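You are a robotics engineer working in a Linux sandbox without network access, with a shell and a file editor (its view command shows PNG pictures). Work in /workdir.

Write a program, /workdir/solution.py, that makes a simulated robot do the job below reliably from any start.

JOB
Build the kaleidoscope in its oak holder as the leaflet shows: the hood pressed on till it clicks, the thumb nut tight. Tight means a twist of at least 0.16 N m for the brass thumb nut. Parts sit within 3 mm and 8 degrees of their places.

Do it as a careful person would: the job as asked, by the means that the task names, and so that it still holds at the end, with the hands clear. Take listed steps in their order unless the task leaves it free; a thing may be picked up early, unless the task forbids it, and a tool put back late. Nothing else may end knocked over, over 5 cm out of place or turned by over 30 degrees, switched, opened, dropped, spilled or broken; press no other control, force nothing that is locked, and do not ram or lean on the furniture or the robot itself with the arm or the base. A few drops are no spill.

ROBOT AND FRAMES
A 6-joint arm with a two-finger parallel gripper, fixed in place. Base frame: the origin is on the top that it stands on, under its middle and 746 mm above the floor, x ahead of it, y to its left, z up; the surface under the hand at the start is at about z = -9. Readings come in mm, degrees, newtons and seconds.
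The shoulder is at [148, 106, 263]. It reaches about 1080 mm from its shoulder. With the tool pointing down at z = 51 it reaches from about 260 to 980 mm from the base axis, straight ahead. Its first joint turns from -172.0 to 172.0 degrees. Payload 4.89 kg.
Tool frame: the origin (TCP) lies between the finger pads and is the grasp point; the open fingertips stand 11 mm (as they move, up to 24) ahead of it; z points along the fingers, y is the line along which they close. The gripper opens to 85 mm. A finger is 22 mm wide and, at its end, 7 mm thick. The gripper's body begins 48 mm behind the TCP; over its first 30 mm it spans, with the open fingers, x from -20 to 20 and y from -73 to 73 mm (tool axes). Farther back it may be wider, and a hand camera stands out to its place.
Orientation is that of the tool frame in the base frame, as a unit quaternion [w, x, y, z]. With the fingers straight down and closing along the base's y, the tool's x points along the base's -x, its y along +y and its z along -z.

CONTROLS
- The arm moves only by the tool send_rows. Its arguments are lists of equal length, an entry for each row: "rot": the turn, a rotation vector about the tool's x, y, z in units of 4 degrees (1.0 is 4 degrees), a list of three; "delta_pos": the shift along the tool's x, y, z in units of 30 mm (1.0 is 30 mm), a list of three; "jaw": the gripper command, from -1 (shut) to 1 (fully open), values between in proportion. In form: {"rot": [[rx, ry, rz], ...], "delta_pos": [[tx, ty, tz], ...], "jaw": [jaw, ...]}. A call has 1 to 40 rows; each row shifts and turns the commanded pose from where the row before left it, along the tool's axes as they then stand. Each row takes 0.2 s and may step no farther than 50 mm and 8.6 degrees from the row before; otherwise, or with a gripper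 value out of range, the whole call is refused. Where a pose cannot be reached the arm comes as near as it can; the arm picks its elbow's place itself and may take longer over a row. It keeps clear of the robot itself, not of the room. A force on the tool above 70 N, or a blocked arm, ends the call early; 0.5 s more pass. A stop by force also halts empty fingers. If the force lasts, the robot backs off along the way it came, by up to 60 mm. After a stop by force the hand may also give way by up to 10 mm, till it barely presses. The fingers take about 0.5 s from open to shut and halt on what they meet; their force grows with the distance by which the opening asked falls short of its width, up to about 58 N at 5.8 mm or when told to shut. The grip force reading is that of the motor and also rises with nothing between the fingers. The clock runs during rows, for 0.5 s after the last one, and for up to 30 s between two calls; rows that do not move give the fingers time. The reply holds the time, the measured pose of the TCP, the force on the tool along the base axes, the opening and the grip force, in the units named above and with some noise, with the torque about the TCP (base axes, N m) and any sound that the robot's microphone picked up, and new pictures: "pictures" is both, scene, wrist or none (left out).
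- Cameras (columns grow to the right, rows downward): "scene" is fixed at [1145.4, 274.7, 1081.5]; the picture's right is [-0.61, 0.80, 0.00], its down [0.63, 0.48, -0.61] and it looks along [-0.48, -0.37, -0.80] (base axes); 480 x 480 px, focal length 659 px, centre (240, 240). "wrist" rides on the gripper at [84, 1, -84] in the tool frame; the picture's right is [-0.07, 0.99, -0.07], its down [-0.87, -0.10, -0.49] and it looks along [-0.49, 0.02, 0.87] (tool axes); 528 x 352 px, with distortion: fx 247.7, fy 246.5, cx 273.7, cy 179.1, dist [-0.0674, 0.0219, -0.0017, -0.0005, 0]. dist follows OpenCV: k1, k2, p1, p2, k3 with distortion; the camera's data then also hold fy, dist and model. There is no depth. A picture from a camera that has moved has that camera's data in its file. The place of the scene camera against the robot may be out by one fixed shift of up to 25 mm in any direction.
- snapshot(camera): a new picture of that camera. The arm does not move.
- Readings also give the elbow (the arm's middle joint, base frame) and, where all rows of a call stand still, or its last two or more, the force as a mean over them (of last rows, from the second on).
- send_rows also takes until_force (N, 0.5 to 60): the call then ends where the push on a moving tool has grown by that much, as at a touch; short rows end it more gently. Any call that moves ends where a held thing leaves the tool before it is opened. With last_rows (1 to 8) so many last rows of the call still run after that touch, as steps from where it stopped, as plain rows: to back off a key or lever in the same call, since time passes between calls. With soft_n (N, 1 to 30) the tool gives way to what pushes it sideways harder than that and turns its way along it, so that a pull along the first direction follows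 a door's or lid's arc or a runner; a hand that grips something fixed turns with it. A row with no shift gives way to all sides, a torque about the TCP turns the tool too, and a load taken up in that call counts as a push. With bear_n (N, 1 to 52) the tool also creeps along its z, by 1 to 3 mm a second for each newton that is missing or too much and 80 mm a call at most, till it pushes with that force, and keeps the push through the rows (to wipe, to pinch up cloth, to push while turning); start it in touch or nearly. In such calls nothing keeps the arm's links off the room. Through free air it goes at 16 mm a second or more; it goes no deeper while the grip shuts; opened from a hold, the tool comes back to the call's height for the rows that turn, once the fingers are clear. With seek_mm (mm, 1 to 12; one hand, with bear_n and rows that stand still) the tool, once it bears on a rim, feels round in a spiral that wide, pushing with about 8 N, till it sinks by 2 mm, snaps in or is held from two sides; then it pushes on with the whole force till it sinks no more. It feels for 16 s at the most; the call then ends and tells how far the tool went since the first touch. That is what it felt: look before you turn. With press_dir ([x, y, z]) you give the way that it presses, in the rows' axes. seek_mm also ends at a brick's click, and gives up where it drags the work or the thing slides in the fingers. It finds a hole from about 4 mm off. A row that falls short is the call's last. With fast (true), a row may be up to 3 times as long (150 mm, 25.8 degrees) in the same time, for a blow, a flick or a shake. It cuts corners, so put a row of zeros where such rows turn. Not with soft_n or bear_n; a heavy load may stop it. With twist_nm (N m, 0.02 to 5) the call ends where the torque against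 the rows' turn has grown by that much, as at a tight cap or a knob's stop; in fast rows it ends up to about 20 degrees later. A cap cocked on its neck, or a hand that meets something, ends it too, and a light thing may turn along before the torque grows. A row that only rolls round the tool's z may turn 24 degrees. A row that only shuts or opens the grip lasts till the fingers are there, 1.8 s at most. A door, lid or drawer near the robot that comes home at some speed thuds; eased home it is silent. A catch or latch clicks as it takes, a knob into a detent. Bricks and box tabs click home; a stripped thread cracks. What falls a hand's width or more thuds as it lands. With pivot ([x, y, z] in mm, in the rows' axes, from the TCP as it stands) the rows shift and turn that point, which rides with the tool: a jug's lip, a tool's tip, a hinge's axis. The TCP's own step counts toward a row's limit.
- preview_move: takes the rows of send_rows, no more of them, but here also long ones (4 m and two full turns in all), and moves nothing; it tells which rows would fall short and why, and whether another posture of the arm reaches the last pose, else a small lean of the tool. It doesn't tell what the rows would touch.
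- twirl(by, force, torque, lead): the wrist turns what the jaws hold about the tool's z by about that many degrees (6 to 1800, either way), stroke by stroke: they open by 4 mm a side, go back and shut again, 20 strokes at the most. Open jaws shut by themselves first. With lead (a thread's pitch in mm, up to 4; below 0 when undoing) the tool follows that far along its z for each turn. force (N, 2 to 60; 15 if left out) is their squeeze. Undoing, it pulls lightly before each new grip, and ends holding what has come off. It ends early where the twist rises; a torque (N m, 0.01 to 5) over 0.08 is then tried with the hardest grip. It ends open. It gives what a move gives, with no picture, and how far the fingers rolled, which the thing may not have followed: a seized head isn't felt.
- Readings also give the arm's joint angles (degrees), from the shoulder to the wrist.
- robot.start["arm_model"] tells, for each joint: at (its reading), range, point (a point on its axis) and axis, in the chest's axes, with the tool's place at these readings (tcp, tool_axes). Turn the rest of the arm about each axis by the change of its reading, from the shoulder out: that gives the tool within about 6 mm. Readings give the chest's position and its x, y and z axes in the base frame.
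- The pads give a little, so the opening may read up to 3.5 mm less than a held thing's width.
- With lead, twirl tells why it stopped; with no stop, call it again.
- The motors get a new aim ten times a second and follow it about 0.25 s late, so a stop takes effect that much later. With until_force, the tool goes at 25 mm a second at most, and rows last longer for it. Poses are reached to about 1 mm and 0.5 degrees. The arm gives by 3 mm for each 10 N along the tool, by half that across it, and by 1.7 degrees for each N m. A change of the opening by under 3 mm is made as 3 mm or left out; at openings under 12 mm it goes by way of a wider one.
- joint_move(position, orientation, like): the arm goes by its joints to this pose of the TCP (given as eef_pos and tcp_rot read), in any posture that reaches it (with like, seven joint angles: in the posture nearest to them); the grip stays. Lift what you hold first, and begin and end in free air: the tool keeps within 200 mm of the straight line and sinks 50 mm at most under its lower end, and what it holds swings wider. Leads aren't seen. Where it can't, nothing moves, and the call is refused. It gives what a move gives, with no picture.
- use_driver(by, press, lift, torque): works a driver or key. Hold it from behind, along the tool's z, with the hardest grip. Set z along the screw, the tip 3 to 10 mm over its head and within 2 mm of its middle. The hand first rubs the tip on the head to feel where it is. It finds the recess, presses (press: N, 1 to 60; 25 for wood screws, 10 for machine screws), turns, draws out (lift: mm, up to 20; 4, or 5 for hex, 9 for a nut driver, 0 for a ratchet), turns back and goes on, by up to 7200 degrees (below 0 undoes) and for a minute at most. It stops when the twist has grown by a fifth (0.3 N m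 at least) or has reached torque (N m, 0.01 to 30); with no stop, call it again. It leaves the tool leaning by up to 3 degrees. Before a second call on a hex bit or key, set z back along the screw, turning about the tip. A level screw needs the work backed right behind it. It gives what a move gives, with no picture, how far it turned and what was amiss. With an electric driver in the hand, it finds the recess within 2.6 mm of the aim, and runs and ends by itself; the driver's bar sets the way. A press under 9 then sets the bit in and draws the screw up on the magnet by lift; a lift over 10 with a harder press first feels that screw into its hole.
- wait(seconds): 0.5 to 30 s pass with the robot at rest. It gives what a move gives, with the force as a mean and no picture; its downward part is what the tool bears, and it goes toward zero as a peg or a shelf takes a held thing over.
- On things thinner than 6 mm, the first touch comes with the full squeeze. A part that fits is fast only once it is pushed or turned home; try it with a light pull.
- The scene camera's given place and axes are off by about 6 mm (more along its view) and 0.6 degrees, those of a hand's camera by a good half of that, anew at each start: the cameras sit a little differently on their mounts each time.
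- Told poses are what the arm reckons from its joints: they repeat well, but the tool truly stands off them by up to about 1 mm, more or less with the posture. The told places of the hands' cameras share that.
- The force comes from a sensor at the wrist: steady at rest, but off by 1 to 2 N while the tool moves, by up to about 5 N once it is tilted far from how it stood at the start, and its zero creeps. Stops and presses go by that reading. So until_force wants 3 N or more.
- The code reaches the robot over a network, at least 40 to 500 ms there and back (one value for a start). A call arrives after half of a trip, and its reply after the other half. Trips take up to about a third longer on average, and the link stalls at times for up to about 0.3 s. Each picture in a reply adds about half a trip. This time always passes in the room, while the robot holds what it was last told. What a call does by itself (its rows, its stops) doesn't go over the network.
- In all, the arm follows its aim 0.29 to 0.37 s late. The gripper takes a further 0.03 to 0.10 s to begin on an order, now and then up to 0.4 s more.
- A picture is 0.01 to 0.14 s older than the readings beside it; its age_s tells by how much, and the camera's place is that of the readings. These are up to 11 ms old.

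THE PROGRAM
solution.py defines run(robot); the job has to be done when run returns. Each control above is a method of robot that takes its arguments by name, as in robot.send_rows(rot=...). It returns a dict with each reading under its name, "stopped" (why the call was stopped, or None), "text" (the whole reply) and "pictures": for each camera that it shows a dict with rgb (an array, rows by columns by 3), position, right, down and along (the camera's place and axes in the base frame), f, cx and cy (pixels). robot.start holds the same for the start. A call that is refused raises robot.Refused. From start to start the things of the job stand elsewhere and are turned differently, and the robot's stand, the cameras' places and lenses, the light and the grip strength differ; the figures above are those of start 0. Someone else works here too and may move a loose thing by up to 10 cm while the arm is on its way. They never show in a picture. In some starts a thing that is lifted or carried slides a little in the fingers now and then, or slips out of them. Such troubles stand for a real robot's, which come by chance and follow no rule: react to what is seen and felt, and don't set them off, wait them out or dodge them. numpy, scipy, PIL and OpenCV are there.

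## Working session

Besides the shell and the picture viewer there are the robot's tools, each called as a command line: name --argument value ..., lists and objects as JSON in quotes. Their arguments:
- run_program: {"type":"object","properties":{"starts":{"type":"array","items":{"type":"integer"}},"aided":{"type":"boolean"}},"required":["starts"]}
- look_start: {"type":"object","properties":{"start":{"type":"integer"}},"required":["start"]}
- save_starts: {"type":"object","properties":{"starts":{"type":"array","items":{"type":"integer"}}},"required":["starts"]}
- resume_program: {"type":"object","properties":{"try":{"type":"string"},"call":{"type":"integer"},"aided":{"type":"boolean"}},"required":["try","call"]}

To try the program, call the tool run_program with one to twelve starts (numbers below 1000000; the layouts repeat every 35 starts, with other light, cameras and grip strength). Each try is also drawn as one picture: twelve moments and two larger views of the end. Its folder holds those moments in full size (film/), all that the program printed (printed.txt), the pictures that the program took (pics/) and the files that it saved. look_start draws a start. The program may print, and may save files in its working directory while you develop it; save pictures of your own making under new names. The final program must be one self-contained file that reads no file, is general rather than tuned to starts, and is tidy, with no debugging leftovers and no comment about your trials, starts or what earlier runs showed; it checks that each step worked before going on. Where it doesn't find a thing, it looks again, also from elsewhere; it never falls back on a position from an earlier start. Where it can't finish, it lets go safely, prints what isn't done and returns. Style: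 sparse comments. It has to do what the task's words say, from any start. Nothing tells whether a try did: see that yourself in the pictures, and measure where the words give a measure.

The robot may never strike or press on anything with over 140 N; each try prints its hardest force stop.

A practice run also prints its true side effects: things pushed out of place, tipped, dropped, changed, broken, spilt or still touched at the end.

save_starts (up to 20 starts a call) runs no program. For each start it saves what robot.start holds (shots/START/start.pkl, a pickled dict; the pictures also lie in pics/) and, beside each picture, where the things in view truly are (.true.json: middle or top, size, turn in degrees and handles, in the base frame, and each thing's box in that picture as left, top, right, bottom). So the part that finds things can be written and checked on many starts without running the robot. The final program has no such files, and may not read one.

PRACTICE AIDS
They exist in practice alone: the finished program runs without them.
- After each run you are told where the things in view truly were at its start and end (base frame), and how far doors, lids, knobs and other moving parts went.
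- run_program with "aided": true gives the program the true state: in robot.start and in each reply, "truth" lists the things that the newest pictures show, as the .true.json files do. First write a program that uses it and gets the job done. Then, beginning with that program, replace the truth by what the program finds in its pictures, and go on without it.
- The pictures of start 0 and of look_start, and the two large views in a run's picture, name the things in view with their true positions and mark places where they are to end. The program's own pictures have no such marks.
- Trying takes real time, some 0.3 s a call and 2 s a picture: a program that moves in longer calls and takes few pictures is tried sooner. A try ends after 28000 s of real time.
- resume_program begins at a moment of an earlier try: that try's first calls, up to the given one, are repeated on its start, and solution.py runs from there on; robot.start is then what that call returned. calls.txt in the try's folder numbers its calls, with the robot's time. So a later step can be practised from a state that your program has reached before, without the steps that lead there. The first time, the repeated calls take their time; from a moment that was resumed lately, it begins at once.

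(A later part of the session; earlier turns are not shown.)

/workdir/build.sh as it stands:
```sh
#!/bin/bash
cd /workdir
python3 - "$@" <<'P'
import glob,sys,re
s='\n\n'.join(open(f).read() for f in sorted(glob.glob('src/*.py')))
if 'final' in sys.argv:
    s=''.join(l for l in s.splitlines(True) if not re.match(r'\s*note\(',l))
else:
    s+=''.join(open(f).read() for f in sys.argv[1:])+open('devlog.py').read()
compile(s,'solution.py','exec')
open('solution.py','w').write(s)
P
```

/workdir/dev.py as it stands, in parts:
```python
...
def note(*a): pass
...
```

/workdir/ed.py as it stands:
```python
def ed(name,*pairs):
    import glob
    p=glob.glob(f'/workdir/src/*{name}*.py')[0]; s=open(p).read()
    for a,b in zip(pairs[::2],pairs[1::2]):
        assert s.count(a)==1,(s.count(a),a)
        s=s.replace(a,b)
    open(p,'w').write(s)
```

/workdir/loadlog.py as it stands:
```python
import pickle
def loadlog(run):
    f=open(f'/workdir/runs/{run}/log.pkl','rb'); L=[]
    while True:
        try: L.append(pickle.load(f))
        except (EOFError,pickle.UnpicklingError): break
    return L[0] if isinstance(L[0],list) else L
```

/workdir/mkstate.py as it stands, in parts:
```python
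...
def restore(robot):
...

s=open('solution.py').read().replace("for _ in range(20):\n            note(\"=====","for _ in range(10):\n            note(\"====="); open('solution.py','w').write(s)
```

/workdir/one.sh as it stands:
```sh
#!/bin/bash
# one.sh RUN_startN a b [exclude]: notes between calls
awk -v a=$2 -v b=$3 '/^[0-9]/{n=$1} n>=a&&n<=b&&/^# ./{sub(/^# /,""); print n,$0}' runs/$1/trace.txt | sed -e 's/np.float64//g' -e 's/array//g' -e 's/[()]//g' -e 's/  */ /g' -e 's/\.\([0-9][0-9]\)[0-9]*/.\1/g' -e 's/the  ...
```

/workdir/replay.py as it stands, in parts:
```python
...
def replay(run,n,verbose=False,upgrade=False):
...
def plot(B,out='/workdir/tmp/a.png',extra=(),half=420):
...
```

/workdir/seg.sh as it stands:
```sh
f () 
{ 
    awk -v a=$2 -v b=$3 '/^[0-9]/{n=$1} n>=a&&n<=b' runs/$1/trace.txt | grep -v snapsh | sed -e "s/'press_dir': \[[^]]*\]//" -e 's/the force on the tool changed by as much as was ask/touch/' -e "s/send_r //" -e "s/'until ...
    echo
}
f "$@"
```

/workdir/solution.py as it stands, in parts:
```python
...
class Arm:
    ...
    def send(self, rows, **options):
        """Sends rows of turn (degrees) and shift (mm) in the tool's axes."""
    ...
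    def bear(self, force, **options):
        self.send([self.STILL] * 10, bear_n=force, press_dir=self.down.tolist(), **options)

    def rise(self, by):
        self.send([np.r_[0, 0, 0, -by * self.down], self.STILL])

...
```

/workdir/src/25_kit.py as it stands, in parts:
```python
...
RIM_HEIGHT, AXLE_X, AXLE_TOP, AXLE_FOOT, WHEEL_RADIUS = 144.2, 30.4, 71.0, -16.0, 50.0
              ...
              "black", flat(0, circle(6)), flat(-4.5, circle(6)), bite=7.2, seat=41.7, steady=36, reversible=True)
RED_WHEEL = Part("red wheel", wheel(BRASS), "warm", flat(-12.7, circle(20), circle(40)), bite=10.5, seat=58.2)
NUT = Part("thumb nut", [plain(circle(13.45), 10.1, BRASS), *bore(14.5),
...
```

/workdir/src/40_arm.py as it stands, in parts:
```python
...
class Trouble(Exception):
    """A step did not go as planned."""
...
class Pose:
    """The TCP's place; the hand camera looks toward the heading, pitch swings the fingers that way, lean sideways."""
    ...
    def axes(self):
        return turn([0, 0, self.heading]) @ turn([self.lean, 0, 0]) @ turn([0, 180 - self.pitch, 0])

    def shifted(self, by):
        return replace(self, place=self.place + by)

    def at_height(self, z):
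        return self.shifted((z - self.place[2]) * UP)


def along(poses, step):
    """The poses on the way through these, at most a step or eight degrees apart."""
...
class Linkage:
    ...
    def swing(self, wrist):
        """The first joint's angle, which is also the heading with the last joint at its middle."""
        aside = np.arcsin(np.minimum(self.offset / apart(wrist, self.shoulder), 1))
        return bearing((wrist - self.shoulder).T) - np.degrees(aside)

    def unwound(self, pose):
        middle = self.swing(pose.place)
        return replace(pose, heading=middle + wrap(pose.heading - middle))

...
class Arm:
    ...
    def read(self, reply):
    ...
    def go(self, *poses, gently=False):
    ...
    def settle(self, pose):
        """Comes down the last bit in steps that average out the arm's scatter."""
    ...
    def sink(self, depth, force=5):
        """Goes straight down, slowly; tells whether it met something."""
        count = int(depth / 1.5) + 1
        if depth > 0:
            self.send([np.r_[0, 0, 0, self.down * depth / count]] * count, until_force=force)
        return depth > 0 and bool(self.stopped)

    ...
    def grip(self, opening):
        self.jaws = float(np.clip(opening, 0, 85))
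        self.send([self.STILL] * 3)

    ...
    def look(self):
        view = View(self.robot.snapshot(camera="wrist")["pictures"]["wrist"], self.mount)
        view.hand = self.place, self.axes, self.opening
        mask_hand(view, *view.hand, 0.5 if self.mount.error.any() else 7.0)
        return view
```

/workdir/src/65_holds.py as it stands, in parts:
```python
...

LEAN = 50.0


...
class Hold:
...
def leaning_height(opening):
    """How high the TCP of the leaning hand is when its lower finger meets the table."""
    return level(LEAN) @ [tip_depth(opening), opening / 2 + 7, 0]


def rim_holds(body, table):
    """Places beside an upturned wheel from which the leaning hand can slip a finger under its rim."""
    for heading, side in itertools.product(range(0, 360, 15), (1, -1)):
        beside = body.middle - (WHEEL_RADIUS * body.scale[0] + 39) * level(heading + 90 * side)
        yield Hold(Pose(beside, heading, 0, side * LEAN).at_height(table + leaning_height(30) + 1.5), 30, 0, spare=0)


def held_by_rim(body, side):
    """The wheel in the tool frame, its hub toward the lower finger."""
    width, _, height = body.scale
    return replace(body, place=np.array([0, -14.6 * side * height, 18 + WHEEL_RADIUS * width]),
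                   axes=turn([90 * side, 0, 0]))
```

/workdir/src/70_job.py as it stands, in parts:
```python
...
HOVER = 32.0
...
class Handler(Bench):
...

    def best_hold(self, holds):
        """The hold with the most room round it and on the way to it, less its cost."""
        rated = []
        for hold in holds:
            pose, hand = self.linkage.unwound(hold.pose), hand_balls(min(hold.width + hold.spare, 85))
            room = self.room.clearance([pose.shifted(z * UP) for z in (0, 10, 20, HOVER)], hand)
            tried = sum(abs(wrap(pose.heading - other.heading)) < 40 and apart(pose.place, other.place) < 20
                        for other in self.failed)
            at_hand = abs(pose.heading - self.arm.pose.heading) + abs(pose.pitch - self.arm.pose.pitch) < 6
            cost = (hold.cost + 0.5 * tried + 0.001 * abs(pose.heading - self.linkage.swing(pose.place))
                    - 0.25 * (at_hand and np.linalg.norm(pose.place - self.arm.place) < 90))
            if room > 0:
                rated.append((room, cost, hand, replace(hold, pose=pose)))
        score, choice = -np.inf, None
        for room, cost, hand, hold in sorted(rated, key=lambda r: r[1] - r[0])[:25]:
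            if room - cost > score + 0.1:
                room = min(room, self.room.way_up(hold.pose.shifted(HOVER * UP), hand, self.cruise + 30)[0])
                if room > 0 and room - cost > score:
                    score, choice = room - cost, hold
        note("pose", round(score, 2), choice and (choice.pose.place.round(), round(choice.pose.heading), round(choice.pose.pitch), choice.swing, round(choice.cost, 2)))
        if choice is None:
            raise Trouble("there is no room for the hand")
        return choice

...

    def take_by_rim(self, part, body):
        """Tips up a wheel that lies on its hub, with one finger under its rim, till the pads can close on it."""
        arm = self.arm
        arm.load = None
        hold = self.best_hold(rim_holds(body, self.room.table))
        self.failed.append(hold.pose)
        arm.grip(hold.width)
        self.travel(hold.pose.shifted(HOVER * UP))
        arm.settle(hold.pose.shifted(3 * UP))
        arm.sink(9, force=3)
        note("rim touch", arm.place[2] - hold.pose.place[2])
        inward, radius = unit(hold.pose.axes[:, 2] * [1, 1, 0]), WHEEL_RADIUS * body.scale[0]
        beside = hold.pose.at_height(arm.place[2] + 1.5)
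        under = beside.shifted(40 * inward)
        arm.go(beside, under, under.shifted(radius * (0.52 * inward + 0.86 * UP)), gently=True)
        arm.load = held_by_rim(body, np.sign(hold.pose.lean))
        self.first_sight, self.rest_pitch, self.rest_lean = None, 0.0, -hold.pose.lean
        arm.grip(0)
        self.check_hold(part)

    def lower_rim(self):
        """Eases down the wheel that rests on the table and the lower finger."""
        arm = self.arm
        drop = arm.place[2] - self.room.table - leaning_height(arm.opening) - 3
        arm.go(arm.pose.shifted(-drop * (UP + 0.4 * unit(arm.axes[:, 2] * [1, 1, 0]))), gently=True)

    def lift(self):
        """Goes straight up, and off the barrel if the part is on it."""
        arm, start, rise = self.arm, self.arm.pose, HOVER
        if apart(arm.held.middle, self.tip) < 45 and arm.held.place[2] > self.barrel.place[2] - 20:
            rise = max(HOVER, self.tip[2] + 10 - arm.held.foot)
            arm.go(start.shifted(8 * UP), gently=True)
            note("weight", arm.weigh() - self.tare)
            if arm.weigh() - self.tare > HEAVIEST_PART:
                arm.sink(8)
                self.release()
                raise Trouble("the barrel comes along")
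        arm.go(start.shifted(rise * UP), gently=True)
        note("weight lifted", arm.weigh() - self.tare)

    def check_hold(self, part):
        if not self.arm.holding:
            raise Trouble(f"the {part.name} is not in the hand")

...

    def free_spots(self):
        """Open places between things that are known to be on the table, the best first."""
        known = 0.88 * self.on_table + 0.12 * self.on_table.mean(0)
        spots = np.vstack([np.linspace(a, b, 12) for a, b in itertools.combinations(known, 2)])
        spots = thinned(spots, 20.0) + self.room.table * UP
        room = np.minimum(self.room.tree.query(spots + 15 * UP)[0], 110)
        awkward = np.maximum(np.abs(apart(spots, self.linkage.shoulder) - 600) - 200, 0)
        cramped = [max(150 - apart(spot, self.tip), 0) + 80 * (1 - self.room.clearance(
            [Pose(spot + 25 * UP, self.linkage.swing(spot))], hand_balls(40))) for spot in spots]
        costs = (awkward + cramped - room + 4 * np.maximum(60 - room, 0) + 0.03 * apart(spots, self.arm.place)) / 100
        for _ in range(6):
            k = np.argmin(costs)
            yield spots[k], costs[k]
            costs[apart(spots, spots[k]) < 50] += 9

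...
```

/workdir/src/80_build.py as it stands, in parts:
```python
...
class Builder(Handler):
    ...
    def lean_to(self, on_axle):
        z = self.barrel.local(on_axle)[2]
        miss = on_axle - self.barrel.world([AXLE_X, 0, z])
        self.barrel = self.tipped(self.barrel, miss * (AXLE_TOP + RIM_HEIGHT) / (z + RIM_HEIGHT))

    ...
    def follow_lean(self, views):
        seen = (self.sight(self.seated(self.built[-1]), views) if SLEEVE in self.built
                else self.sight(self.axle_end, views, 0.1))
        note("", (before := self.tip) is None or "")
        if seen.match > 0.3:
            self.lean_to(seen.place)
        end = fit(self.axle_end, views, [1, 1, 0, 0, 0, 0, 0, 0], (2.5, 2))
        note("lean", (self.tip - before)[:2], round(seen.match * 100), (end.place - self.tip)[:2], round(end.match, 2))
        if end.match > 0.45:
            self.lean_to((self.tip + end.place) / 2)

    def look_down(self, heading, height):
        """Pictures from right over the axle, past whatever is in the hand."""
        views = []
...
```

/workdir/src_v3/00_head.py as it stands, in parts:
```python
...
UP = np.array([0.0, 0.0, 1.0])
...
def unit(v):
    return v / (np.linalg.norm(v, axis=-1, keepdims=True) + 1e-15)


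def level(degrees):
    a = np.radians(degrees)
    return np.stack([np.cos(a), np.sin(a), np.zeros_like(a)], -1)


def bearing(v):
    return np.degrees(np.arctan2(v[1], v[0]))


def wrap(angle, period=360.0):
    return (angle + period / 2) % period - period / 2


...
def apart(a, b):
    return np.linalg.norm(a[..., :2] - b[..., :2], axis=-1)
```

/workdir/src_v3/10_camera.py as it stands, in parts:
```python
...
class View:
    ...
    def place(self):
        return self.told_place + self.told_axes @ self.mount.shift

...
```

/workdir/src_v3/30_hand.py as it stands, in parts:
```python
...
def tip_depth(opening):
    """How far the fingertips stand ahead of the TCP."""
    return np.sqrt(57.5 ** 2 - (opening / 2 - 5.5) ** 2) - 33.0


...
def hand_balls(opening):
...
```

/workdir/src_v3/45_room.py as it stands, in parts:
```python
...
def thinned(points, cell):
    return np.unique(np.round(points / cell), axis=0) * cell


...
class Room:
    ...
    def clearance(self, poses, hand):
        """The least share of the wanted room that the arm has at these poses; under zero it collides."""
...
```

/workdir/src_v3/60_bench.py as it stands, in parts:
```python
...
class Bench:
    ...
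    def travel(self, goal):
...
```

```bash
cd /workdir; ./one.sh 048_start257 0 200 'doubt|weight' | cut -c1-170 | head -60
```

```text
1 ===== red wheel
14 spot red wheel [ 628.15, -405.52, 15. ], 0.75, [0., 0., 1.]
26 spot red wheel [ 628.13, -405.41, 13.85], 0.82, [0., 0., 1.]
26 pose 0.96 [ 628., -405., 34.], -90, 0, None, 0.0
33 close 2 [-0.17 -0.09 2.78] [0. 0. 1.] 0 0.59
33 pose 1.21 [ 628., -406., 37.], -90, 0, None, 0.0
40 last [ 0.25 -0.04 0. ] 0.63 [ 0.25 -0.19 0.49]
41 pose 0.07 [ 672., -330., 28.], -30, 0, None, 0
49 rim touch -2.04
50 TROUBLE stopped in row 4: the arm was blocked forearm on something outside [ 674.5 -345.3 40.9]
51 ===== red wheel
64 spot red wheel [ 628.07, -405.52, 13.81], 0.82, [0., 0., 1.]
64 pose 0.95 [ 628., -406., 34.], 0, 0, None, 0.0
71 close 2 [0.18 0.04 2.86] [0. 0. 1.] 0 0.61
71 pose 1.2 [ 628., -405., 37.], 0, 0, None, 0.0
78 last [-0.07 0.12 0. ] 0.64 [ 0.15 0.08 -0.25]
79 pose -0.42 [ 672., -330., 28.], -30, 0, None, 0
87 rim touch -1.94
88 TROUBLE stopped in row 4: the arm was blocked forearm on something outside [ 675. -345.4 41.2]
89 ===== red wheel
102 spot red wheel [ 628.19, -405.32, 13.61], 0.81, [0., 0., 1.]
102 pose 0.91 [ 628., -405., 34.], -135, 0, None, 0.0
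109 close 2 [ 0. -0.02 2.98] [0. 0. 1.] 0 0.6
109 pose 1.16 [ 628., -405., 37.], -135, 0, None, 0.0
116 last [-0.1 -0.18 0. ] 0.64 [ 0.51 -0.75 -0.26]
117 pose -0.12 [ 544., -383., 28.], 75, 0, None, 0
126 rim touch -1.74
129 TROUBLE in let_go stopped in row 2: touch [ 607.5 -399.2 73.1]
131 pose 1.98 [ 424., -143., 70.], -40, 0, None, -0.98
139 set down -2.41
141 TROUBLE in let_go stopped in row 3: touch [ 420.3 -147.2 56.7]
142 ===== red wheel
155 spot red wheel [466.89, -59.25, 4.25], 0.89, [0., 0., 1.]
155 pose 1.0 [467., -59., 25.], -30, 0, None, 0.0
162 close 2 [ 0.26 -0.42 0.13] [0. 0. 1.] 0 0.81
162 pose 1.25 [467., -60., 25.], -30, 0, None, 0.0
169 last [0.07 0.08 0. ] 0.85 [-0.45 -0.44 0.14]
171 in hand [-0.14 -0.4 -0.33] -0.1 0.84
177 lean [0. 0.] 21 [-0.3 0.36] 0.09
180 in hand [-0.05 0.06 0.18] 0.1 0.96
185 sunk red wheel -1.0 [ 0.21 -0.09]
195 in place red wheel [ 0.47 -0.7 -1.12] 0.1
```

View /workdir/runs/048_start257/film.png

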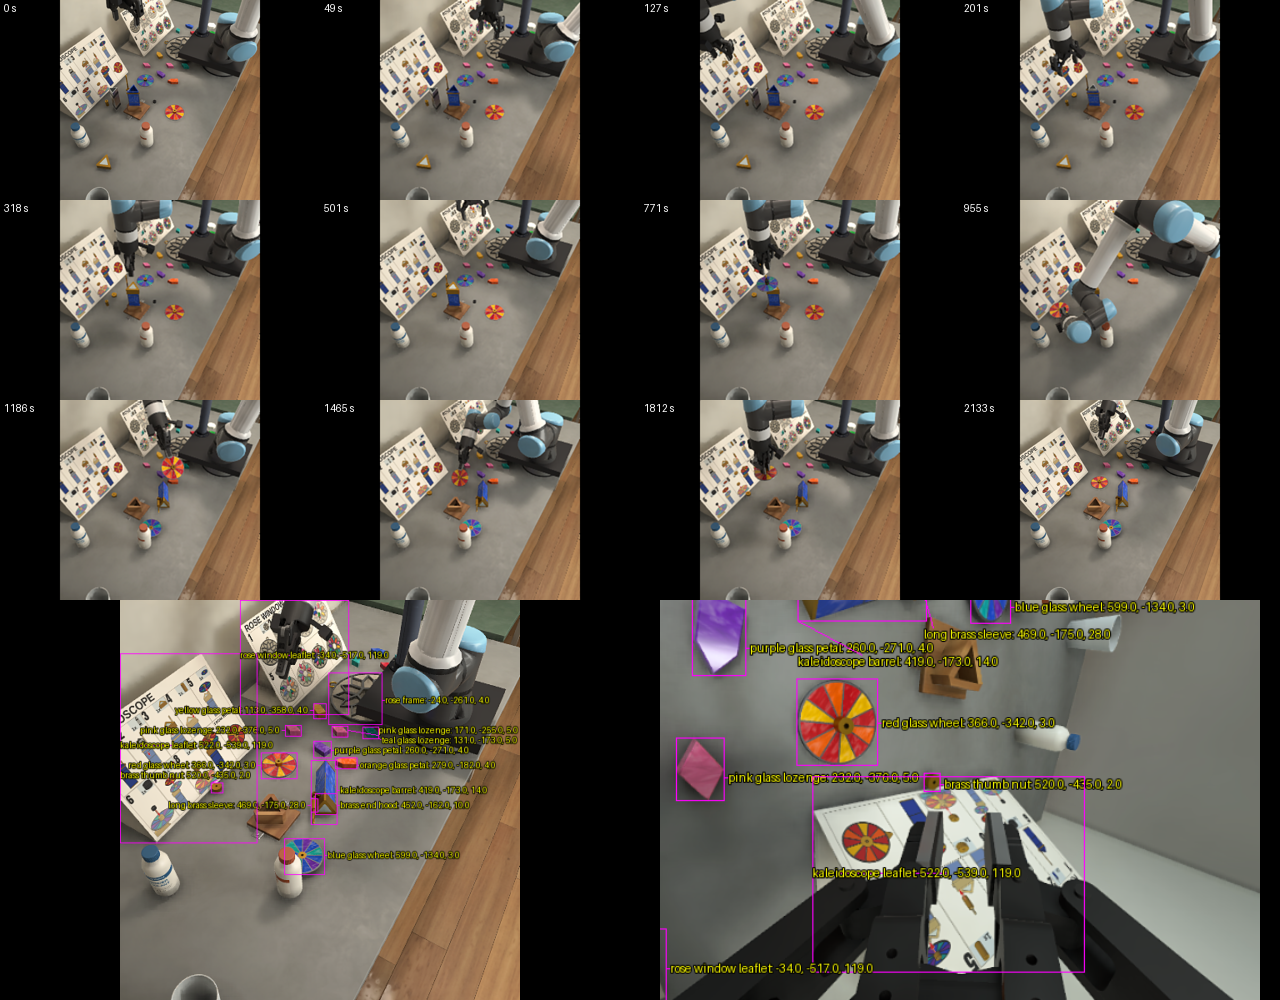

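```bash
cd /workdir; grep -h '^# lean' runs/0{35,36,44,46,47}_start*/trace.txt | sed 's/\[[^]]*\]//g' | awk '{n++; if($3<45 && $4<0.55) print} END{print n}'
python3 - <<'P'
from ed import ed
s=open('src/65_holds.py').read()
a=s.index('def rim_holds'); b=s.index('def held_by_rim')
s=s[:a]+'''def rim_ways(body, table):
    """Ways on which the leaning hand slips a finger under an upturned wheel's rim and tips it up."""
    radius = WHEEL_RADIUS * body.scale[0]
    for heading, side in itertools.product(range(0, 360, 15), (1, -1)):
        inward = level(heading + 90 * side)
        under = Pose(body.middle - (radius - 1) * inward, heading, 0, side * LEAN)
        under = under.at_height(table + leaning_height(RIM_JAWS) + 1.5)
        yield under.shifted(-40 * inward), under, under.shifted(radius * (0.52 * inward + 0.86 * UP))


def pushing_ways(body, by, table):
    """Ways on which two spread fingers push a wheel along the table."""
    behind = 11 + np.sqrt((WHEEL_RADIUS * body.scale[0]) ** 2 - (PUSHING_JAWS / 2) ** 2)
    for heading in bearing(by) + np.array([0, 180]):
        touching = Pose(body.middle - behind * unit(by), heading).at_height(table + tip_depth(PUSHING_JAWS) + 6)
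        yield touching.shifted(-7 * unit(by)), touching.shifted(by), touching.shifted(by - 7 * unit(by))


'''+s[b:]
s=s.replace("LEAN = 50.0\n","LEAN, RIM_JAWS, PUSHING_JAWS = 50.0, 30.0, 50.0\n")
open('src/65_holds.py','w').write(s)
s=open('src/70_job.py').read()
a=s.index('    def take_by_rim'); b=s.index('    def lower_rim')
s=s[:a]+'''    def roomy(self, ways, opening, enough=0.5):
        """The best of these ways along the table, if it has enough room, also straight over its ends."""
        rated = []
        for way in ways:
            heading = self.linkage.unwound(way[0]).heading
            way = [replace(pose, heading=heading) for pose in way]
            whole = [way[0].at_height(self.cruise), *way, way[-1].at_height(self.cruise)]
            room = self.room.clearance(along(whole, 20), hand_balls(opening))
            if room > enough:
                rated.append((room - self.reluctance(way[0]), way))
        return max(rated, key=lambda option: option[0])[1] if rated else None

    def push_clear(self, part, body):
        """Pushes an upturned wheel to the nearest place with room to take it by its rim."""
        for spot in sorted(self.table_spots(40.0), key=lambda spot: apart(spot, body.middle)):
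            by = (spot - body.middle) * [1, 1, 0]
            lane = self.room.tree.query(np.linspace(body.middle, body.middle + by, 30))[0].min()
            if lane > WHEEL_RADIUS * body.scale[0]:
                way = self.roomy(pushing_ways(body, by, self.room.table), PUSHING_JAWS)
                if way and self.roomy(rim_ways(body.shifted(by), self.room.table), RIM_JAWS, 0.9):
                    note("push", by, way[0].heading)
                    self.failed.append(way[0])
                    self.arm.grip(PUSHING_JAWS)
                    self.travel(way[0].shifted(HOVER * UP))
                    self.arm.go(*way, gently=True)
                    self.last_seen[part] = spot
                    return
        raise Trouble("there is no room for the hand")

    def take_by_rim(self, part, body):
        """Tips up a wheel that lies on its hub till the pads can close on its rim, or first makes room for that."""
        arm = self.arm
        arm.load = None
        way = self.roomy(rim_ways(body, self.room.table), RIM_JAWS)
        if way is None:
            self.push_clear(part, body)
            return
        beside = way[0]
        self.failed.append(beside)
        arm.grip(RIM_JAWS)
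        self.travel(beside.shifted(HOVER * UP))
        arm.settle(beside.shifted(3 * UP))
        arm.sink(9, force=3)
        amiss = arm.place[2] + 1.5 - beside.place[2]
        note("rim touch", amiss, beside)
        if amiss > 3:
            raise Trouble("this is not the bare table")
        arm.go(*(pose.shifted(amiss * UP) for pose in way), gently=True)
        arm.load = held_by_rim(body, np.sign(beside.lean))
        self.first_sight, self.rest_pitch, self.rest_lean = None, 0.0, -beside.lean
        arm.grip(0)
        self.check_hold(part)

'''+s[b:]
open('src/70_job.py','w').write(s)
ed('job','''            tried = sum(abs(wrap(pose.heading - other.heading)) < 40 and apart(pose.place, other.place) < 20
                        for other in self.failed)
''','','''            cost = (hold.cost + 0.5 * tried + 0.001 * abs(pose.heading - self.linkage.swing(pose.place))
''','''            cost = (hold.cost + self.reluctance(pose)
''','''    def best_hold(self''','''    def reluctance(self, pose):
        """A cost for poses like those that have failed, and a little for a twisted wrist."""
        tried = sum(abs(wrap(pose.heading - other.heading)) < 40 and apart(pose.place, other.place) < 20
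                    for other in self.failed)
        return 0.5 * tried + 0.001 * abs(pose.heading - self.linkage.swing(pose.place))

    def best_hold(self''','''    def free_spots(self):
        """Open places between things that are known to be on the table, the best first."""
        known = 0.88 * self.on_table + 0.12 * self.on_table.mean(0)
        spots = np.vstack([np.linspace(a, b, 12) for a, b in itertools.combinations(known, 2)])
        spots = thinned(spots, 20.0) + self.room.table * UP
''','''    def table_spots(self, spacing):
        """Places between things that are known to be on the table."""
        known = 0.88 * self.on_table + 0.12 * self.on_table.mean(0)
        spots = np.vstack([np.linspace(a, b, 12) for a, b in itertools.combinations(known, 2)])
        return thinned(spots, spacing) + self.room.table * UP

    def free_spots(self):
        """Open places on the table, the best first."""
        spots = self.table_spots(20.0)
''')
P
sed -n '/def set_down/,/def let_go/p' src/70_job.py; ./seg.sh 048_start257 126 129 150
```

```text
266
    def set_down(self, part):
        arm = self.arm
        self.follow_slide(part)
        pitch = upright_pitch(arm.load) if self.rest_pitch is None else self.rest_pitch
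        holds = []
        for (spot, cost), heading in itertools.product(self.free_spots(), range(0, 360, 20)):
            body = arm.load.carried_by(Pose(spot, heading, pitch, self.rest_lean))
            resting = Pose(2 * spot - [*body.middle[:2], body.foot], heading, pitch, self.rest_lean)
            holds.append(Hold(resting, arm.opening, cost, spare=16))
        pose = self.best_hold(holds).pose
        self.failed.append(pose)
        self.travel(pose.shifted(HOVER * UP))
        self.follow_slide(part)
        if self.rest_pitch is None or not (part.steady or pose.lean):
            pose = replace(pose, pitch=pitch + wrap(upright_pitch(arm.load) - pitch, 90))
        arm.settle(pose.shifted((self.room.table + 4 - arm.load.carried_by(pose).foot) * UP))
        touched = arm.sink(28, force=3)
        note("set down", arm.held.foot - self.room.table)
        if not touched or arm.held.foot > self.room.table + 5.5:
            raise Trouble("this is not the bare table")
        self.last_seen[part] = arm.held.middle
        self.release()
        self.failed.pop()
        if pose.lean:
            self.lower_rim()
        arm.go(arm.pose.shifted(HOVER * unit(0.3 * UP - arm.axes[:, 2])), gently=True)

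    def let_go(self, part):
126 7 {3} 1152.0 [543.5, -382.8, 26.4] F [2.3, -1.7, 2.6] T [0.2, 0.5, 0.12] o 30.4 0.1 stopped in row 7: touche {'hardest press of base, trunk or arm
# rim touch -1.7466712607854333
127 8 {7} 1157.0 [606.6, -399.2, 69.5] F [0.7, -1.6, -0.7] T [0.08, 0.22, 0.15] o 30.4 0.0  {'hardest press of base, trunk or arm so far': '98 N'}
128 3  1158.6 [606.9, -399.2, 69.3] F [1.1, -1.5, 1.6] T [0.06, 0.35, 0.11] o 4.0 46.1  {'hardest press of base, trunk or arm so far': '98 N'}
129 4 {7} 1160.1 [607.5, -399.2, 73.1] F [1.5, -1.7, -1.8] T [0.11, 0.37, 0.18] o 4.0 46.1 stopped in row 2: touche {'hardest press of base, trunk or 
# TROUBLE in let_go stopped in row 2: touched; the commanded pose now lies on the row's line, as far along as the tool got [ 607.5 -399.2   73.1]
```

```bash
cd /workdir && python3 - <<'P'
from ed import ed
s=open('src/70_job.py').read()
a=s.index('    def lower_rim'); b=s.index('    def lift(')
open('src/70_job.py','w').write(s[:a]+s[b:])
ed('holds','''def held_by_rim''','''def easing_way(pose, table):
    """The way on which the lower finger lets down the rim of a wheel and draws out from under it."""
    inward = unit(pose.axes[:, 2] * [1, 1, 0])
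    low = pose.shifted((table + leaning_height(20) + 3 - pose.place[2]) * (UP + 0.4 * inward))
    return pose, low, low.shifted(-30 * inward)


def held_by_rim''')
ed('job','''            holds.append(Hold(resting, arm.opening, cost, spare=16))
''','''            if not resting.lean or self.roomy([easing_way(resting, self.room.table)], RIM_JAWS):
                holds.append(Hold(resting, arm.opening, cost, spare=16))
''','''            self.lower_rim()
        arm.go(arm.pose.shifted(HOVER * unit(''','''            arm.go(*easing_way(arm.pose, self.room.table), gently=True)
        else:
            arm.go(arm.pose.shifted(HOVER * unit(''')
ed('build','''            self.lean_to((self.tip + end.place) / 2)
''','''            self.lean_to((self.tip + end.place) / 2)
        elif seen.match <= 0.3:
            raise Trouble("the axle is not to be seen")
''')
P
cat > t16.py <<'P'
from replay import *
import time
B,G=replay('047_start257',488,upgrade=['25_','40_','45_','60_','65_','70_','80_'])
B.linkage.__class__=G['Linkage']
part=G['RED_WHEEL']; body=G['Body'](part.blocks,B.barrel.scale,np.array([628.2,-405.5,23]),np.eye(3))
t=time.time(); print(B.roomy(G['rim_ways'](body,B.room.table),30,-5),time.time()-t); print(B.roomy(G['rim_ways'](body,B.room.table),30,0.5))
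try: B.push_clear(part,body)
except Stop: pass
print(time.time()-t); plot(B,extra=[body.middle,*B.table_spots(40.)])
P
python3 t16.py
```

```text
[Pose(place=array([ 689.98, -343.72,   28.15]), heading=np.float64(-44.999999999999986), pitch=0, lean=-50.0), Pose(place=array([ 661.7 , -372.  ,   28.15]), heading=np.float64(-44.999999999999986), pitch=0, lean=-50.0), Pose(place=array([ 643.91, -389.79,   69.74]), heading=np.float64(-44.999999999999986), pitch=0, lean=-50.0)] 0.24640202522277832
NoneTraceback (most recent call last):
  File "/workdir/t16.py", line 7, in <module>
    try: B.push_clear(part,body)
         ~~~~~~~~~~~~^^^^^^^^^^^
  File "/workdir/src/70_job.py", line 187, in push_clear
    raise Trouble("there is no room for the hand")
sol.Trouble: there is no room for the hand
```

```bash
cd /workdir && cat > t16.py <<'P'
from replay import *
import time
B,G=replay('047_start257',488,upgrade=['25_','40_','45_','60_','65_','70_','80_'])
B.linkage.__class__=G['Linkage']; apart=G['apart']
part=G['RED_WHEEL']; body=G['Body'](part.blocks,B.barrel.scale,np.array([628.2,-405.5,23]),np.eye(3))
def rm(ways,o):
    out=[]
    for way in ways:
        out.append(B.room.clearance(G['along']([way[0].at_height(B.cruise),*way,way[-1].at_height(B.cruise)],20),G['hand_balls'](o)))
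    return round(max(out),2)
print(body.scale,rm(G['rim_ways'](body,B.room.table),30))
for spot in sorted(B.table_spots(40.),key=lambda s:apart(s,body.middle))[:24]:
    by=(spot-body.middle)*[1,1,0]
    print(spot[:2],round(B.room.tree.query(np.linspace(body.middle, body.middle + by, 30))[0].min()),rm(G['pushing_ways'](body,by,B.room.table),50),rm(G['rim_ways'](body.shifted(by),B.room.table),30))
plot(B,extra=[body.middle,*B.table_spots(40.)])
P
python3 t16.py
```

```text
[0.97 0.97 1.  ] -0.72
[ 640. -400.] 33 -0.82 -0.92
[ 600. -400.] 33 -0.22 0.08
[ 640. -360.] 33 -1.05 0.6
[ 600. -360.] 33 -0.85 0.73
[ 560. -400.] 33 -0.27 0.28
[ 680. -360.] 33 -0.93 0.23
[ 560. -360.] 33 -0.67 0.58
[ 640. -320.] 33 -0.98 0.71
[ 600. -320.] 6 -1.07 0.19
[ 680. -320.] 33 -0.94 0.7
[ 520. -400.] 8 -0.21 0.91
[ 560. -320.] 22 -1.58 -0.23
[ 520. -360.] 31 -0.66 0.83
[ 720. -320.] 33 -0.95 0.71
[ 640. -280.] 33 -1.04 0.68
[ 600. -280.] 6 -0.9 0.86
[ 680. -280.] 33 -0.98 0.5
[ 520. -320.] 24 -1.34 -0.85
[ 560. -280.] 1 -1.66 -0.75
[ 480. -400.] 8 -0.2 0.78
[ 480. -360.] 20 -1.13 1.0
[ 720. -280.] 33 -0.95 0.13
[ 520. -280.] 2 -1.09 -0.97
[ 640. -240.] 33 -1.01 0.42
```

View /workdir/tmp/a.png

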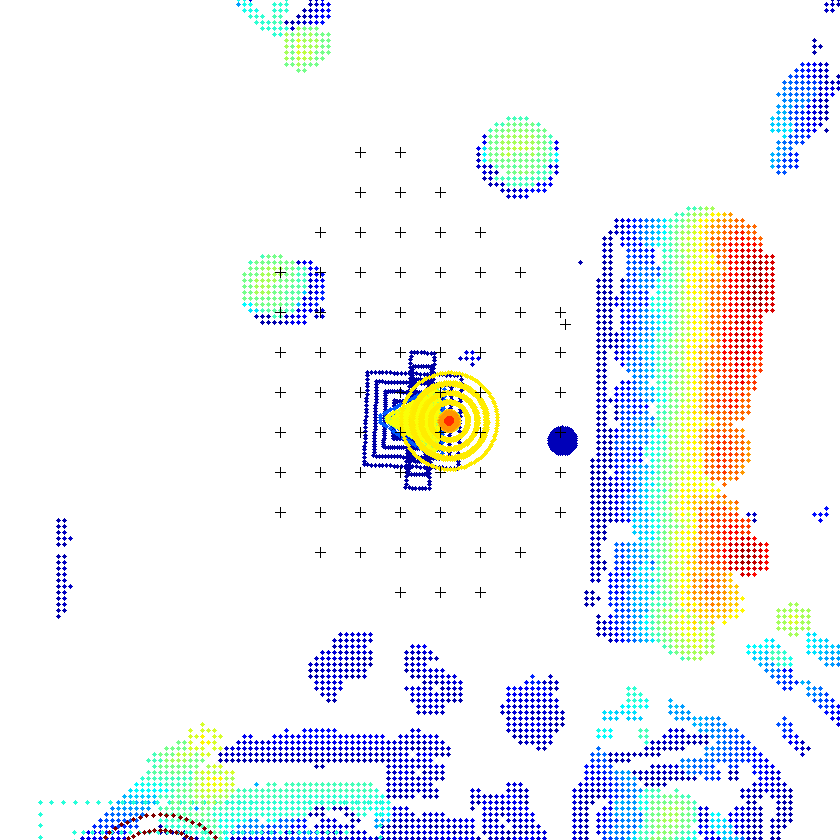

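```bash
cd /workdir && python3 - <<'P'
from ed import ed
s=open('src/65_holds.py').read()
a=s.index('def pushing_ways'); b=s.index('def easing_way')
s=s[:a]+s[b:]
s=s.replace("LEAN, RIM_JAWS, PUSHING_JAWS = 50.0, 30.0, 50.0\n","LEAN, RIM_JAWS = 50.0, 30.0\n")
open('src/65_holds.py','w').write(s)
s=open('src/70_job.py').read()
a=s.index('    def push_clear'); b=s.index('    def take_by_rim')
s=s[:a]+'''    def drag_clear(self, part, body):
        """Slides an upturned wheel under the fingertips to the nearest place with room to take it by its rim."""
        arm, table = self.arm, self.room.table
        over = [Pose(body.middle, heading).at_height(arm.place[2] + 3) for heading in range(0, 360, 30)]
        for spot in sorted(self.table_spots(30.0), key=lambda spot: apart(spot, body.middle)):
            by = (spot - body.middle) * [1, 1, 0]
            lane = self.room.tree.query(np.linspace(body.middle, body.middle + by, 30))[0]
            if lane.min() > min(lane[0], WHEEL_RADIUS * body.scale[0]) - 1:
                way = self.roomy([(pose, pose.shifted(by)) for pose in over], arm.opening)
                if way and self.roomy(rim_ways(body.shifted(by), table), RIM_JAWS, 0.7):
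                    break
        else:
            raise Trouble("there is no room for the hand")
        note("drag", by, way[0].heading)
        self.travel(way[0])
        arm.settle(way[0])
        if arm.sink(12, force=3):
            arm.wipe(by, force=12)
        arm.rise(25)

'''+s[b:]
s=s.replace('self.push_clear(','self.drag_clear(').replace('enough=0.5','enough=0.4')
open('src/70_job.py','w').write(s)
ed('arm','''    def rise(self''','''    def wipe(self, by, force):
        count = int(np.linalg.norm(by) / 4) + 1
        self.bear(force)
        self.send([np.r_[0, 0, 0, by @ self.axes / count]] * count, bear_n=force)

    def rise(self''')
P
python3 mkstate.py 047_start257 449 && sed -i 's/for _ in range(10):$/for _ in range(6):/' solution.py && python3 -c "import solution" && echo ok
```

```text
ok
```

resume_program --try "047_start257" --call 449

```text
start 257: the program ran to its end; ended at 1220 s after 177 calls; force stops 0; side effects: scope warm was dropped, not set down; picture: runs/049_start257/film.png
truly, at the start (base frame, mm): mirror prism middle [575.0, -347.0, 65.0], turned 3.0 degrees; long brass sleeve middle [578.0, -398.0, 11.0], turned 115.0 degrees; blue glass wheel middle [338.0, -321.0, 3.0], turned -87.0 degrees; black spacer middle [449.0, -201.0, 0.0], turned -49.0 degrees; red glass wheel middle [460.0, -83.0, 3.0], turned -8.0 degrees; brass end hood middle [835.0, -208.0, 6.0], turned 171.0 degrees; brass thumb nut middle [513.0, -403.0, 2.0], turned -52.0 degrees; kaleidoscope barrel middle [533.0, -263.0, 108.0], turned 178.0 degrees; kaleidoscope leaflet middle [522.0, -539.0, 119.0], turned 178.0 degrees
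truly, at the end (base frame, mm): blue glass wheel middle [531.0, -295.0, 163.0], turned -108.0 degrees; red glass wheel middle [531.0, -297.0, 189.0], turned 92.0 degrees; brass end hood middle [539.0, -269.0, 142.0], turned 57.0 degrees; brass thumb nut middle [513.0, -403.0, 2.0], turned -52.0 degrees; kaleidoscope barrel middle [532.0, -266.0, 108.0], turned 178.0 degrees; kaleidoscope leaflet middle [522.0, -539.0, 119.0], turned 178.0 degrees; copper patina bottle middle [667.0, -117.0, 63.0], turned 17.0 degrees; purple glass petal middle [260.0, -271.0, 4.0], turned 164.0 degrees; pink glass lozenge middle [234.0, -375.0, 5.0], turned 178.0 degrees; grinder coolant bottle middle [801.0, -358.0, 63.0], turned 119.0 degrees; orange glass petal middle [279.0, -182.0, 4.0], turned -151.0 degrees; pink glass lozenge middle [171.0, -255.0, 5.0], turned 177.0 degrees
While letting go of the red wheel: stopped in row 7: the held thing left the tool; the commanded pose is now the measured one.
added red wheel
```

```bash
cd /workdir && ./one.sh 049_start257 38 125 'doubt|weight' | cut -c1-170; ./seg.sh 049_start257 47 51 130;  grep -n 'left the tool' runs/049_start257/trace.txt | head -1 | cut -c1-20
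```

```text
40 last [0.01 0.12 0. ] 0.64 [ 0.35 -0.67 0.34]
41 drag [ 61.85 105.53 -0. ] 30.00
52 ===== red wheel
65 spot red wheel [ 690.03, -304.32, 15.37], 0.75, [0., 0., 1.]
77 spot red wheel [ 689.86, -304.67, 14.23], 0.82, [0., 0., 1.]
77 pose 0.99 [ 690., -305., 35.], -45, 0, None, 0.0
84 close 2 [ 0.14 -0.04 2.41] [0. 0. 1.] 0 0.59
84 pose 1.24 [ 690., -305., 37.], -45, 0, None, 0.0
91 last [ 0.05 -0.14 0. ] 0.64 [ 0. -0.5 -0.12]
101 rim touch -0.44 Poseplace=[ 733.68, -229.04, 28.15], heading=149.99, pitch=0, lean=50.0
105 pose 1.98 [479., -47., 70.], -20, 0, None, -0.99
106 TROUBLE in let_go stopped in row 7: the held thing left the tool [ 701.5 -285. 268.3]
108 ===== red wheel
122 spot red wheel [ 651.52, -330.86, 4.22], 0.94, [0., 0., 1.]
47 2 {5} 960.3 [628.0, -405.3, 40.0] F [1.1, 0.7, 1.0] T [-0.04, 0.2, 0.0] o 14.4 0.0  
48 9 {3} 962.4 [628.4, -405.1, 35.2] F [1.0, 0.2, 1.1] T [0.02, 0.2, 0.01] o 14.4 0.1 stopped in row 7: touche 
49 10 {'bear_n': 12, } 965.2 [628.6, -405.4, 35.2] F [-1.5, 3.1, 11.7] T [0.07, 0.33, 0.0] o 14.8 1.8  
50 31 {'bear_n': 12} 972.2 [690.1, -304.5, 35.1] F [-1.6, -3.6, 13.2] T [0.03, 0.23, 0.04] o 14.4 0.0  
51 2  973.4 [689.8, -301.5, 54.0] F [1.2, 0.0, 0.7] T [0.04, 0.18, 0.0] o 14.4 0.1  

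128:106 send_r 40  1
```

```bash
cd /workdir && n=$(grep 'left the tool' runs/049_start257/trace.txt | head -1 | cut -d' ' -f1); ./seg.sh 049_start257 $((n-6)) $((n+1)) 150
```

```text
100 2 {5} 1082.1 [733.7, -229.1, 31.3] F [4.2, 0.9, -0.3] T [-0.05, 0.46, -0.39] o 30.4 0.1  
101 7 {3} 1084.2 [733.6, -229.1, 26.2] F [3.8, 0.6, 0.4] T [-0.05, 0.45, -0.36] o 30.4 0.0 stopped in row 7: touche 
# rim touch -0.4466712607854326 Pose(place=array([ 733.68, -229.04,   28.15]), heading=np.float64(149.99999999999997), pitch=0, lean=50.0)
102 8 {7} 1089.1 [700.7, -285.3, 69.1] F [4.1, 1.1, -1.5] T [-0.12, 0.49, -0.38] o 30.8 0.2  
103 3  1090.9 [700.8, -285.4, 68.9] F [4.3, 1.3, -1.2] T [-0.12, 0.49, -0.39] o 4.0 45.3  
104 4 {7} 1093.4 [701.3, -285.1, 101.5] F [3.7, 0.1, -1.4] T [0.07, 0.39, -0.39] o 4.0 45.9  
105 wait 0 {'seconds': 0.5} 1094.5 [701.2, -285.1, 101.3] F [3.6, 0.1, -1.6] T [0.05, 0.39, -0.39] o 4.0 46.1  
# weight lifted 1.7
# pose 1.98 (array([479., -47.,  70.]), -20, 0, None, np.float64(-0.99))
106 40  1097.3 [701.5, -285.0, 268.3] F [3.9, 0.4, -0.1] T [0.01, 0.44, -0.41] o 0.0 39.0 stopped in row 7: the held thing left the tool; the commande
# TROUBLE in let_go stopped in row 7: the held thing left the tool; the commanded pose is now the measured one [ 701.5 -285.   268.3]
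107 3  1098.9 [701.5, -285.3, 268.4] F [4.7, 0.3, 0.0] T [0.04, 0.5, -0.48] o 16.0 0.1  
```

```bash
cd /workdir; tail -1 runs/049_start257/calls.txt; grep -n '1084.2' runs/049_start257/calls.txt; cat > exp11.py <<'P'

def run(robot):
    B=restore(robot); arm=B.arm; ims=[]
    def shot(): ims.append(cv2.resize(arm.look().rgb[130:330,190:350,::-1],None,fx=2,fy=2,interpolation=cv2.INTER_CUBIC))
    beside=Pose(arm.place+1.5*UP,150,0,50); inward=unit(beside.axes[:,2]*[1,1,0]); R=48.5
    under=beside.shifted(40*inward); shot()
    arm.go(beside,under,gently=True); shot()
    up=under.shifted(R*(0.52*inward+0.86*UP)); arm.go(up,gently=True); shot()
    arm.grip(0); shot(); arm.down=-UP@up.axes
    z=arm.place[2]; arm.sink(20,force=3); print('sink',z-arm.place[2], 'reach',(arm.place[2]-B.room.table)/np.cos(np.radians(50)))
    foot=arm.place+(arm.place[2]-B.room.table)/np.cos(np.radians(50))*up.axes[:,2]; L=np.linalg.norm(foot-arm.place)
    way=[Pose(foot+3*UP,150,0,l) for l in (50,40,30,20)]; way=[p.shifted(-L*p.axes[:,2]) for p in way]
    arm.go(*way,gently=True); arm.down=-UP@way[-1].axes; arm.sink(10,force=3); print('reach',(arm.place[2]-B.room.table)/np.cos(np.radians(20)),arm.opening); shot()
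    arm.grip(12); shot(); arm.go(arm.pose.shifted(18*way[-1].axes[:,2]),gently=True); shot(); arm.grip(0); shot()
    arm.go(arm.pose.shifted(5*UP),gently=True); arm.sink(30,force=3); print('reach',(arm.place[2]-B.room.table)/np.cos(np.radians(20)),arm.opening)
    cv2.imwrite('rim.png',np.vstack([np.hstack(ims[:4]),np.hstack(ims[4:])]))
P
python3 mkstate.py 047_start257 449 exp11.py && echo ok
```

```text
626 1220.3 s snapshot
552:552 1084.2 s send_rows
ok
```

resume_program --try "049_start257" --call 552

```text
start 257: the program crashed; ended at 1102 s after 13 calls; force stops 0; side effects: scope warm is still touched; picture: runs/050_start257/film.png
truly, at the start (base frame, mm): mirror prism middle [575.0, -347.0, 65.0], turned 3.0 degrees; long brass sleeve middle [578.0, -398.0, 11.0], turned 115.0 degrees; blue glass wheel middle [338.0, -321.0, 3.0], turned -87.0 degrees; black spacer middle [449.0, -201.0, 0.0], turned -49.0 degrees; red glass wheel middle [460.0, -83.0, 3.0], turned -8.0 degrees; brass end hood middle [835.0, -208.0, 6.0], turned 171.0 degrees; brass thumb nut middle [513.0, -403.0, 2.0], turned -52.0 degrees; kaleidoscope barrel middle [533.0, -263.0, 108.0], turned 178.0 degrees; kaleidoscope leaflet middle [522.0, -539.0, 119.0], turned 178.0 degrees
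truly, at the end (base frame, mm): red glass wheel middle [676.0, -331.0, 37.0], turned 173.0 degrees; brass thumb nut middle [513.0, -403.0, 2.0], turned -52.0 degrees; grinder coolant bottle middle [801.0, -358.0, 63.0], turned 119.0 degrees; kaleidoscope barrel middle [533.0, -262.0, 108.0], turned 177.0 degrees; copper patina bottle middle [667.0, -117.0, 63.0], turned 17.0 degrees; kaleidoscope leaflet middle [522.0, -539.0, 119.0], turned 178.0 degrees; water cup middle [970.0, -119.0, 48.0], turned 75.0 degrees; purple glass petal middle [260.0, -271.0, 4.0], turned 164.0 degrees; orange glass petal middle [279.0, -182.0, 4.0], turned -151.0 degrees
sink 4.200000000000003 reach 109.12883676305212
Traceback (most recent call last):
  File "solution.py", line 2003, in run
    try: _run(L)
         ~~~~^^^
  File "solution.py", line 1978, in run
    arm.go(*way,gently=True); arm.down=-UP@way[-1].axes; arm.sink(10,force=3); print('reach',(arm.place[2]-B.room.table)/np.cos(np.radians(20)),arm.opening); shot()
    ~~~~~~^^^^^^^^^^^^^^^^^^
  File "solution.py", line 676, in go
    raise Trouble("the arm fell short")
<run_path>.Trouble: the arm fell short
```

View /workdir/runs/050_start257/rim.png

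```text
The path /workdir/runs/050_start257/rim.png does not exist. Please provide a valid path.
```

```bash
cd /workdir && ./seg.sh 050_start257 5 12 170; python3 - <<'P'
from loadlog import loadlog; import cv2,numpy as np
L=loadlog('050_start257')
print(L[-1][2]['text'][:400])
ims=[cv2.resize(np.ascontiguousarray(r['pictures']['wrist']['rgb'][130:330,170:370,::-1]),None,fx=2,fy=2,interpolation=cv2.INTER_CUBIC) for n,k,r in L[1:] if n=='snapshot']
cv2.imwrite('tmp/rim050.png',np.hstack(ims))
P
```

```text
6 3  1094.3 [701.3, -285.2, 68.9] F [4.6, 1.6, -0.8] T [-0.11, 0.5, -0.41] o 4.0 45.5  
8 14 {3} 1096.5 [701.5, -285.2, 64.7] F [4.4, 0.6, -0.1] T [0.03, 0.44, -0.44] o 4.0 45.8 stopped in row 6: touche 
9 9 {7} 1099.0 [688.8, -306.6, 89.9] F [3.4, 1.4, -0.5] T [-0.05, 0.43, -0.19] o 4.0 45.9  {'out of reach, approached as far as the arm can': 'row 6 (row 6: joint 6 at it
10 4 {7} 1100.2 [688.7, -308.4, 91.9] F [3.6, 1.0, -1.8] T [-0.07, 0.51, -0.22] o 4.0 45.7  {'out of reach, approached as far as the arm can': 'row 2 (row 2: joint 6 at i
11 4 {7} 1101.4 [687.5, -309.1, 92.4] F [2.8, 1.1, -1.1] T [-0.04, 0.39, -0.13] o 4.0 45.8  {'out of reach, approached as far as the arm can': 'row 2 (row 2: joint 6 at i
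# RSS 108 cpu 1

time_s: 1101.4
eef_pos: [687.5, -309.1, 92.4]
tcp_rot: [0.242, 0.931, -0.265, -0.07]
ft_force: [2.8, 1.1, -1.1]
wrist_torque: [-0.04, 0.39, -0.13]
opening: 4.0
grasp_force: 45.8
joint angles: [-27.6, 46.1, 0.0, 83.5, 127.1, 119.1, -175.2]
elbow: [335.3, -134.8, 558.0]
out of reach, approached as far as the arm can: row 2 (row 2: joint 6 at its end (1 is at the shoulder); short by 9.0 mm and 4.0 de
```

View /workdir/tmp/rim050.png

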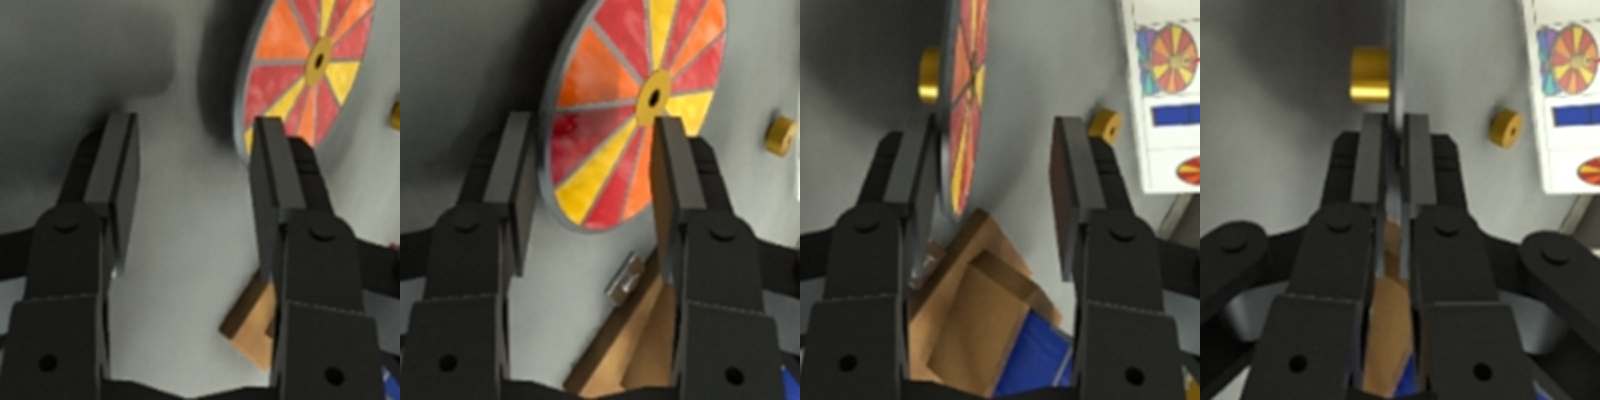

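```bash
cd /workdir; cat > exp11.py <<'P'

def run(robot):
    B=restore(robot); arm=B.arm; ims=[]
    def shot(): ims.append(np.ascontiguousarray(arm.look().rgb[110:330,220:320,::-1])); cv2.imwrite('rim.png',cv2.resize(np.hstack(ims),None,fx=1.5,fy=1.5))
    beside=Pose(arm.place+1.5*UP,150,0,50); inward=unit(beside.axes[:,2]*[1,1,0]); R=48.5
    under=beside.shifted(40*inward)
    up=under.shifted(R*(0.52*inward+0.86*UP)); arm.go(beside,under,up,gently=True)
    arm.grip(0); shot()
    arm.go(up.shifted(32*UP),gently=True); shot(); robot.wait(seconds=10); shot()
    for k in range(5):
        arm.go(up.shifted(260*UP)); print(arm.opening,arm.stopped); shot(); arm.go(up.shifted(32*UP)); print(arm.opening,arm.stopped)
P
python3 mkstate.py 047_start257 449 exp11.py && echo ok
```

```text
ok
```

resume_program --try "049_start257" --call 552

```text
start 257: the program ran to its end; ended at 1134 s after 24 calls; force stops 0; side effects: scope warm is still touched; picture: runs/051_start257/film.png
truly, at the start (base frame, mm): mirror prism middle [575.0, -347.0, 65.0], turned 3.0 degrees; long brass sleeve middle [578.0, -398.0, 11.0], turned 115.0 degrees; blue glass wheel middle [338.0, -321.0, 3.0], turned -87.0 degrees; black spacer middle [449.0, -201.0, 0.0], turned -49.0 degrees; red glass wheel middle [460.0, -83.0, 3.0], turned -8.0 degrees; brass end hood middle [835.0, -208.0, 6.0], turned 171.0 degrees; brass thumb nut middle [513.0, -403.0, 2.0], turned -52.0 degrees; kaleidoscope barrel middle [533.0, -263.0, 108.0], turned 178.0 degrees; kaleidoscope leaflet middle [522.0, -539.0, 119.0], turned 178.0 degrees
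truly, at the end (base frame, mm): blue glass wheel middle [531.0, -289.0, 164.0], turned -108.0 degrees; red glass wheel middle [680.0, -323.0, 45.0], turned 177.0 degrees; brass end hood middle [539.0, -264.0, 142.0], turned 57.0 degrees; brass thumb nut middle [513.0, -403.0, 2.0], turned -52.0 degrees; grinder coolant bottle middle [801.0, -358.0, 63.0], turned 119.0 degrees; kaleidoscope barrel middle [533.0, -262.0, 108.0], turned 177.0 degrees; copper patina bottle middle [667.0, -117.0, 63.0], turned 17.0 degrees; kaleidoscope leaflet middle [522.0, -539.0, 119.0], turned 178.0 degrees; water cup middle [970.0, -119.0, 48.0], turned 75.0 degrees; orange glass petal middle [279.0, -182.0, 4.0], turned -151.0 degrees
4.0 
4.0 
4.0 
4.0 
4.0 
4.0 
3.6 
3.6 
3.6 
3.6
```

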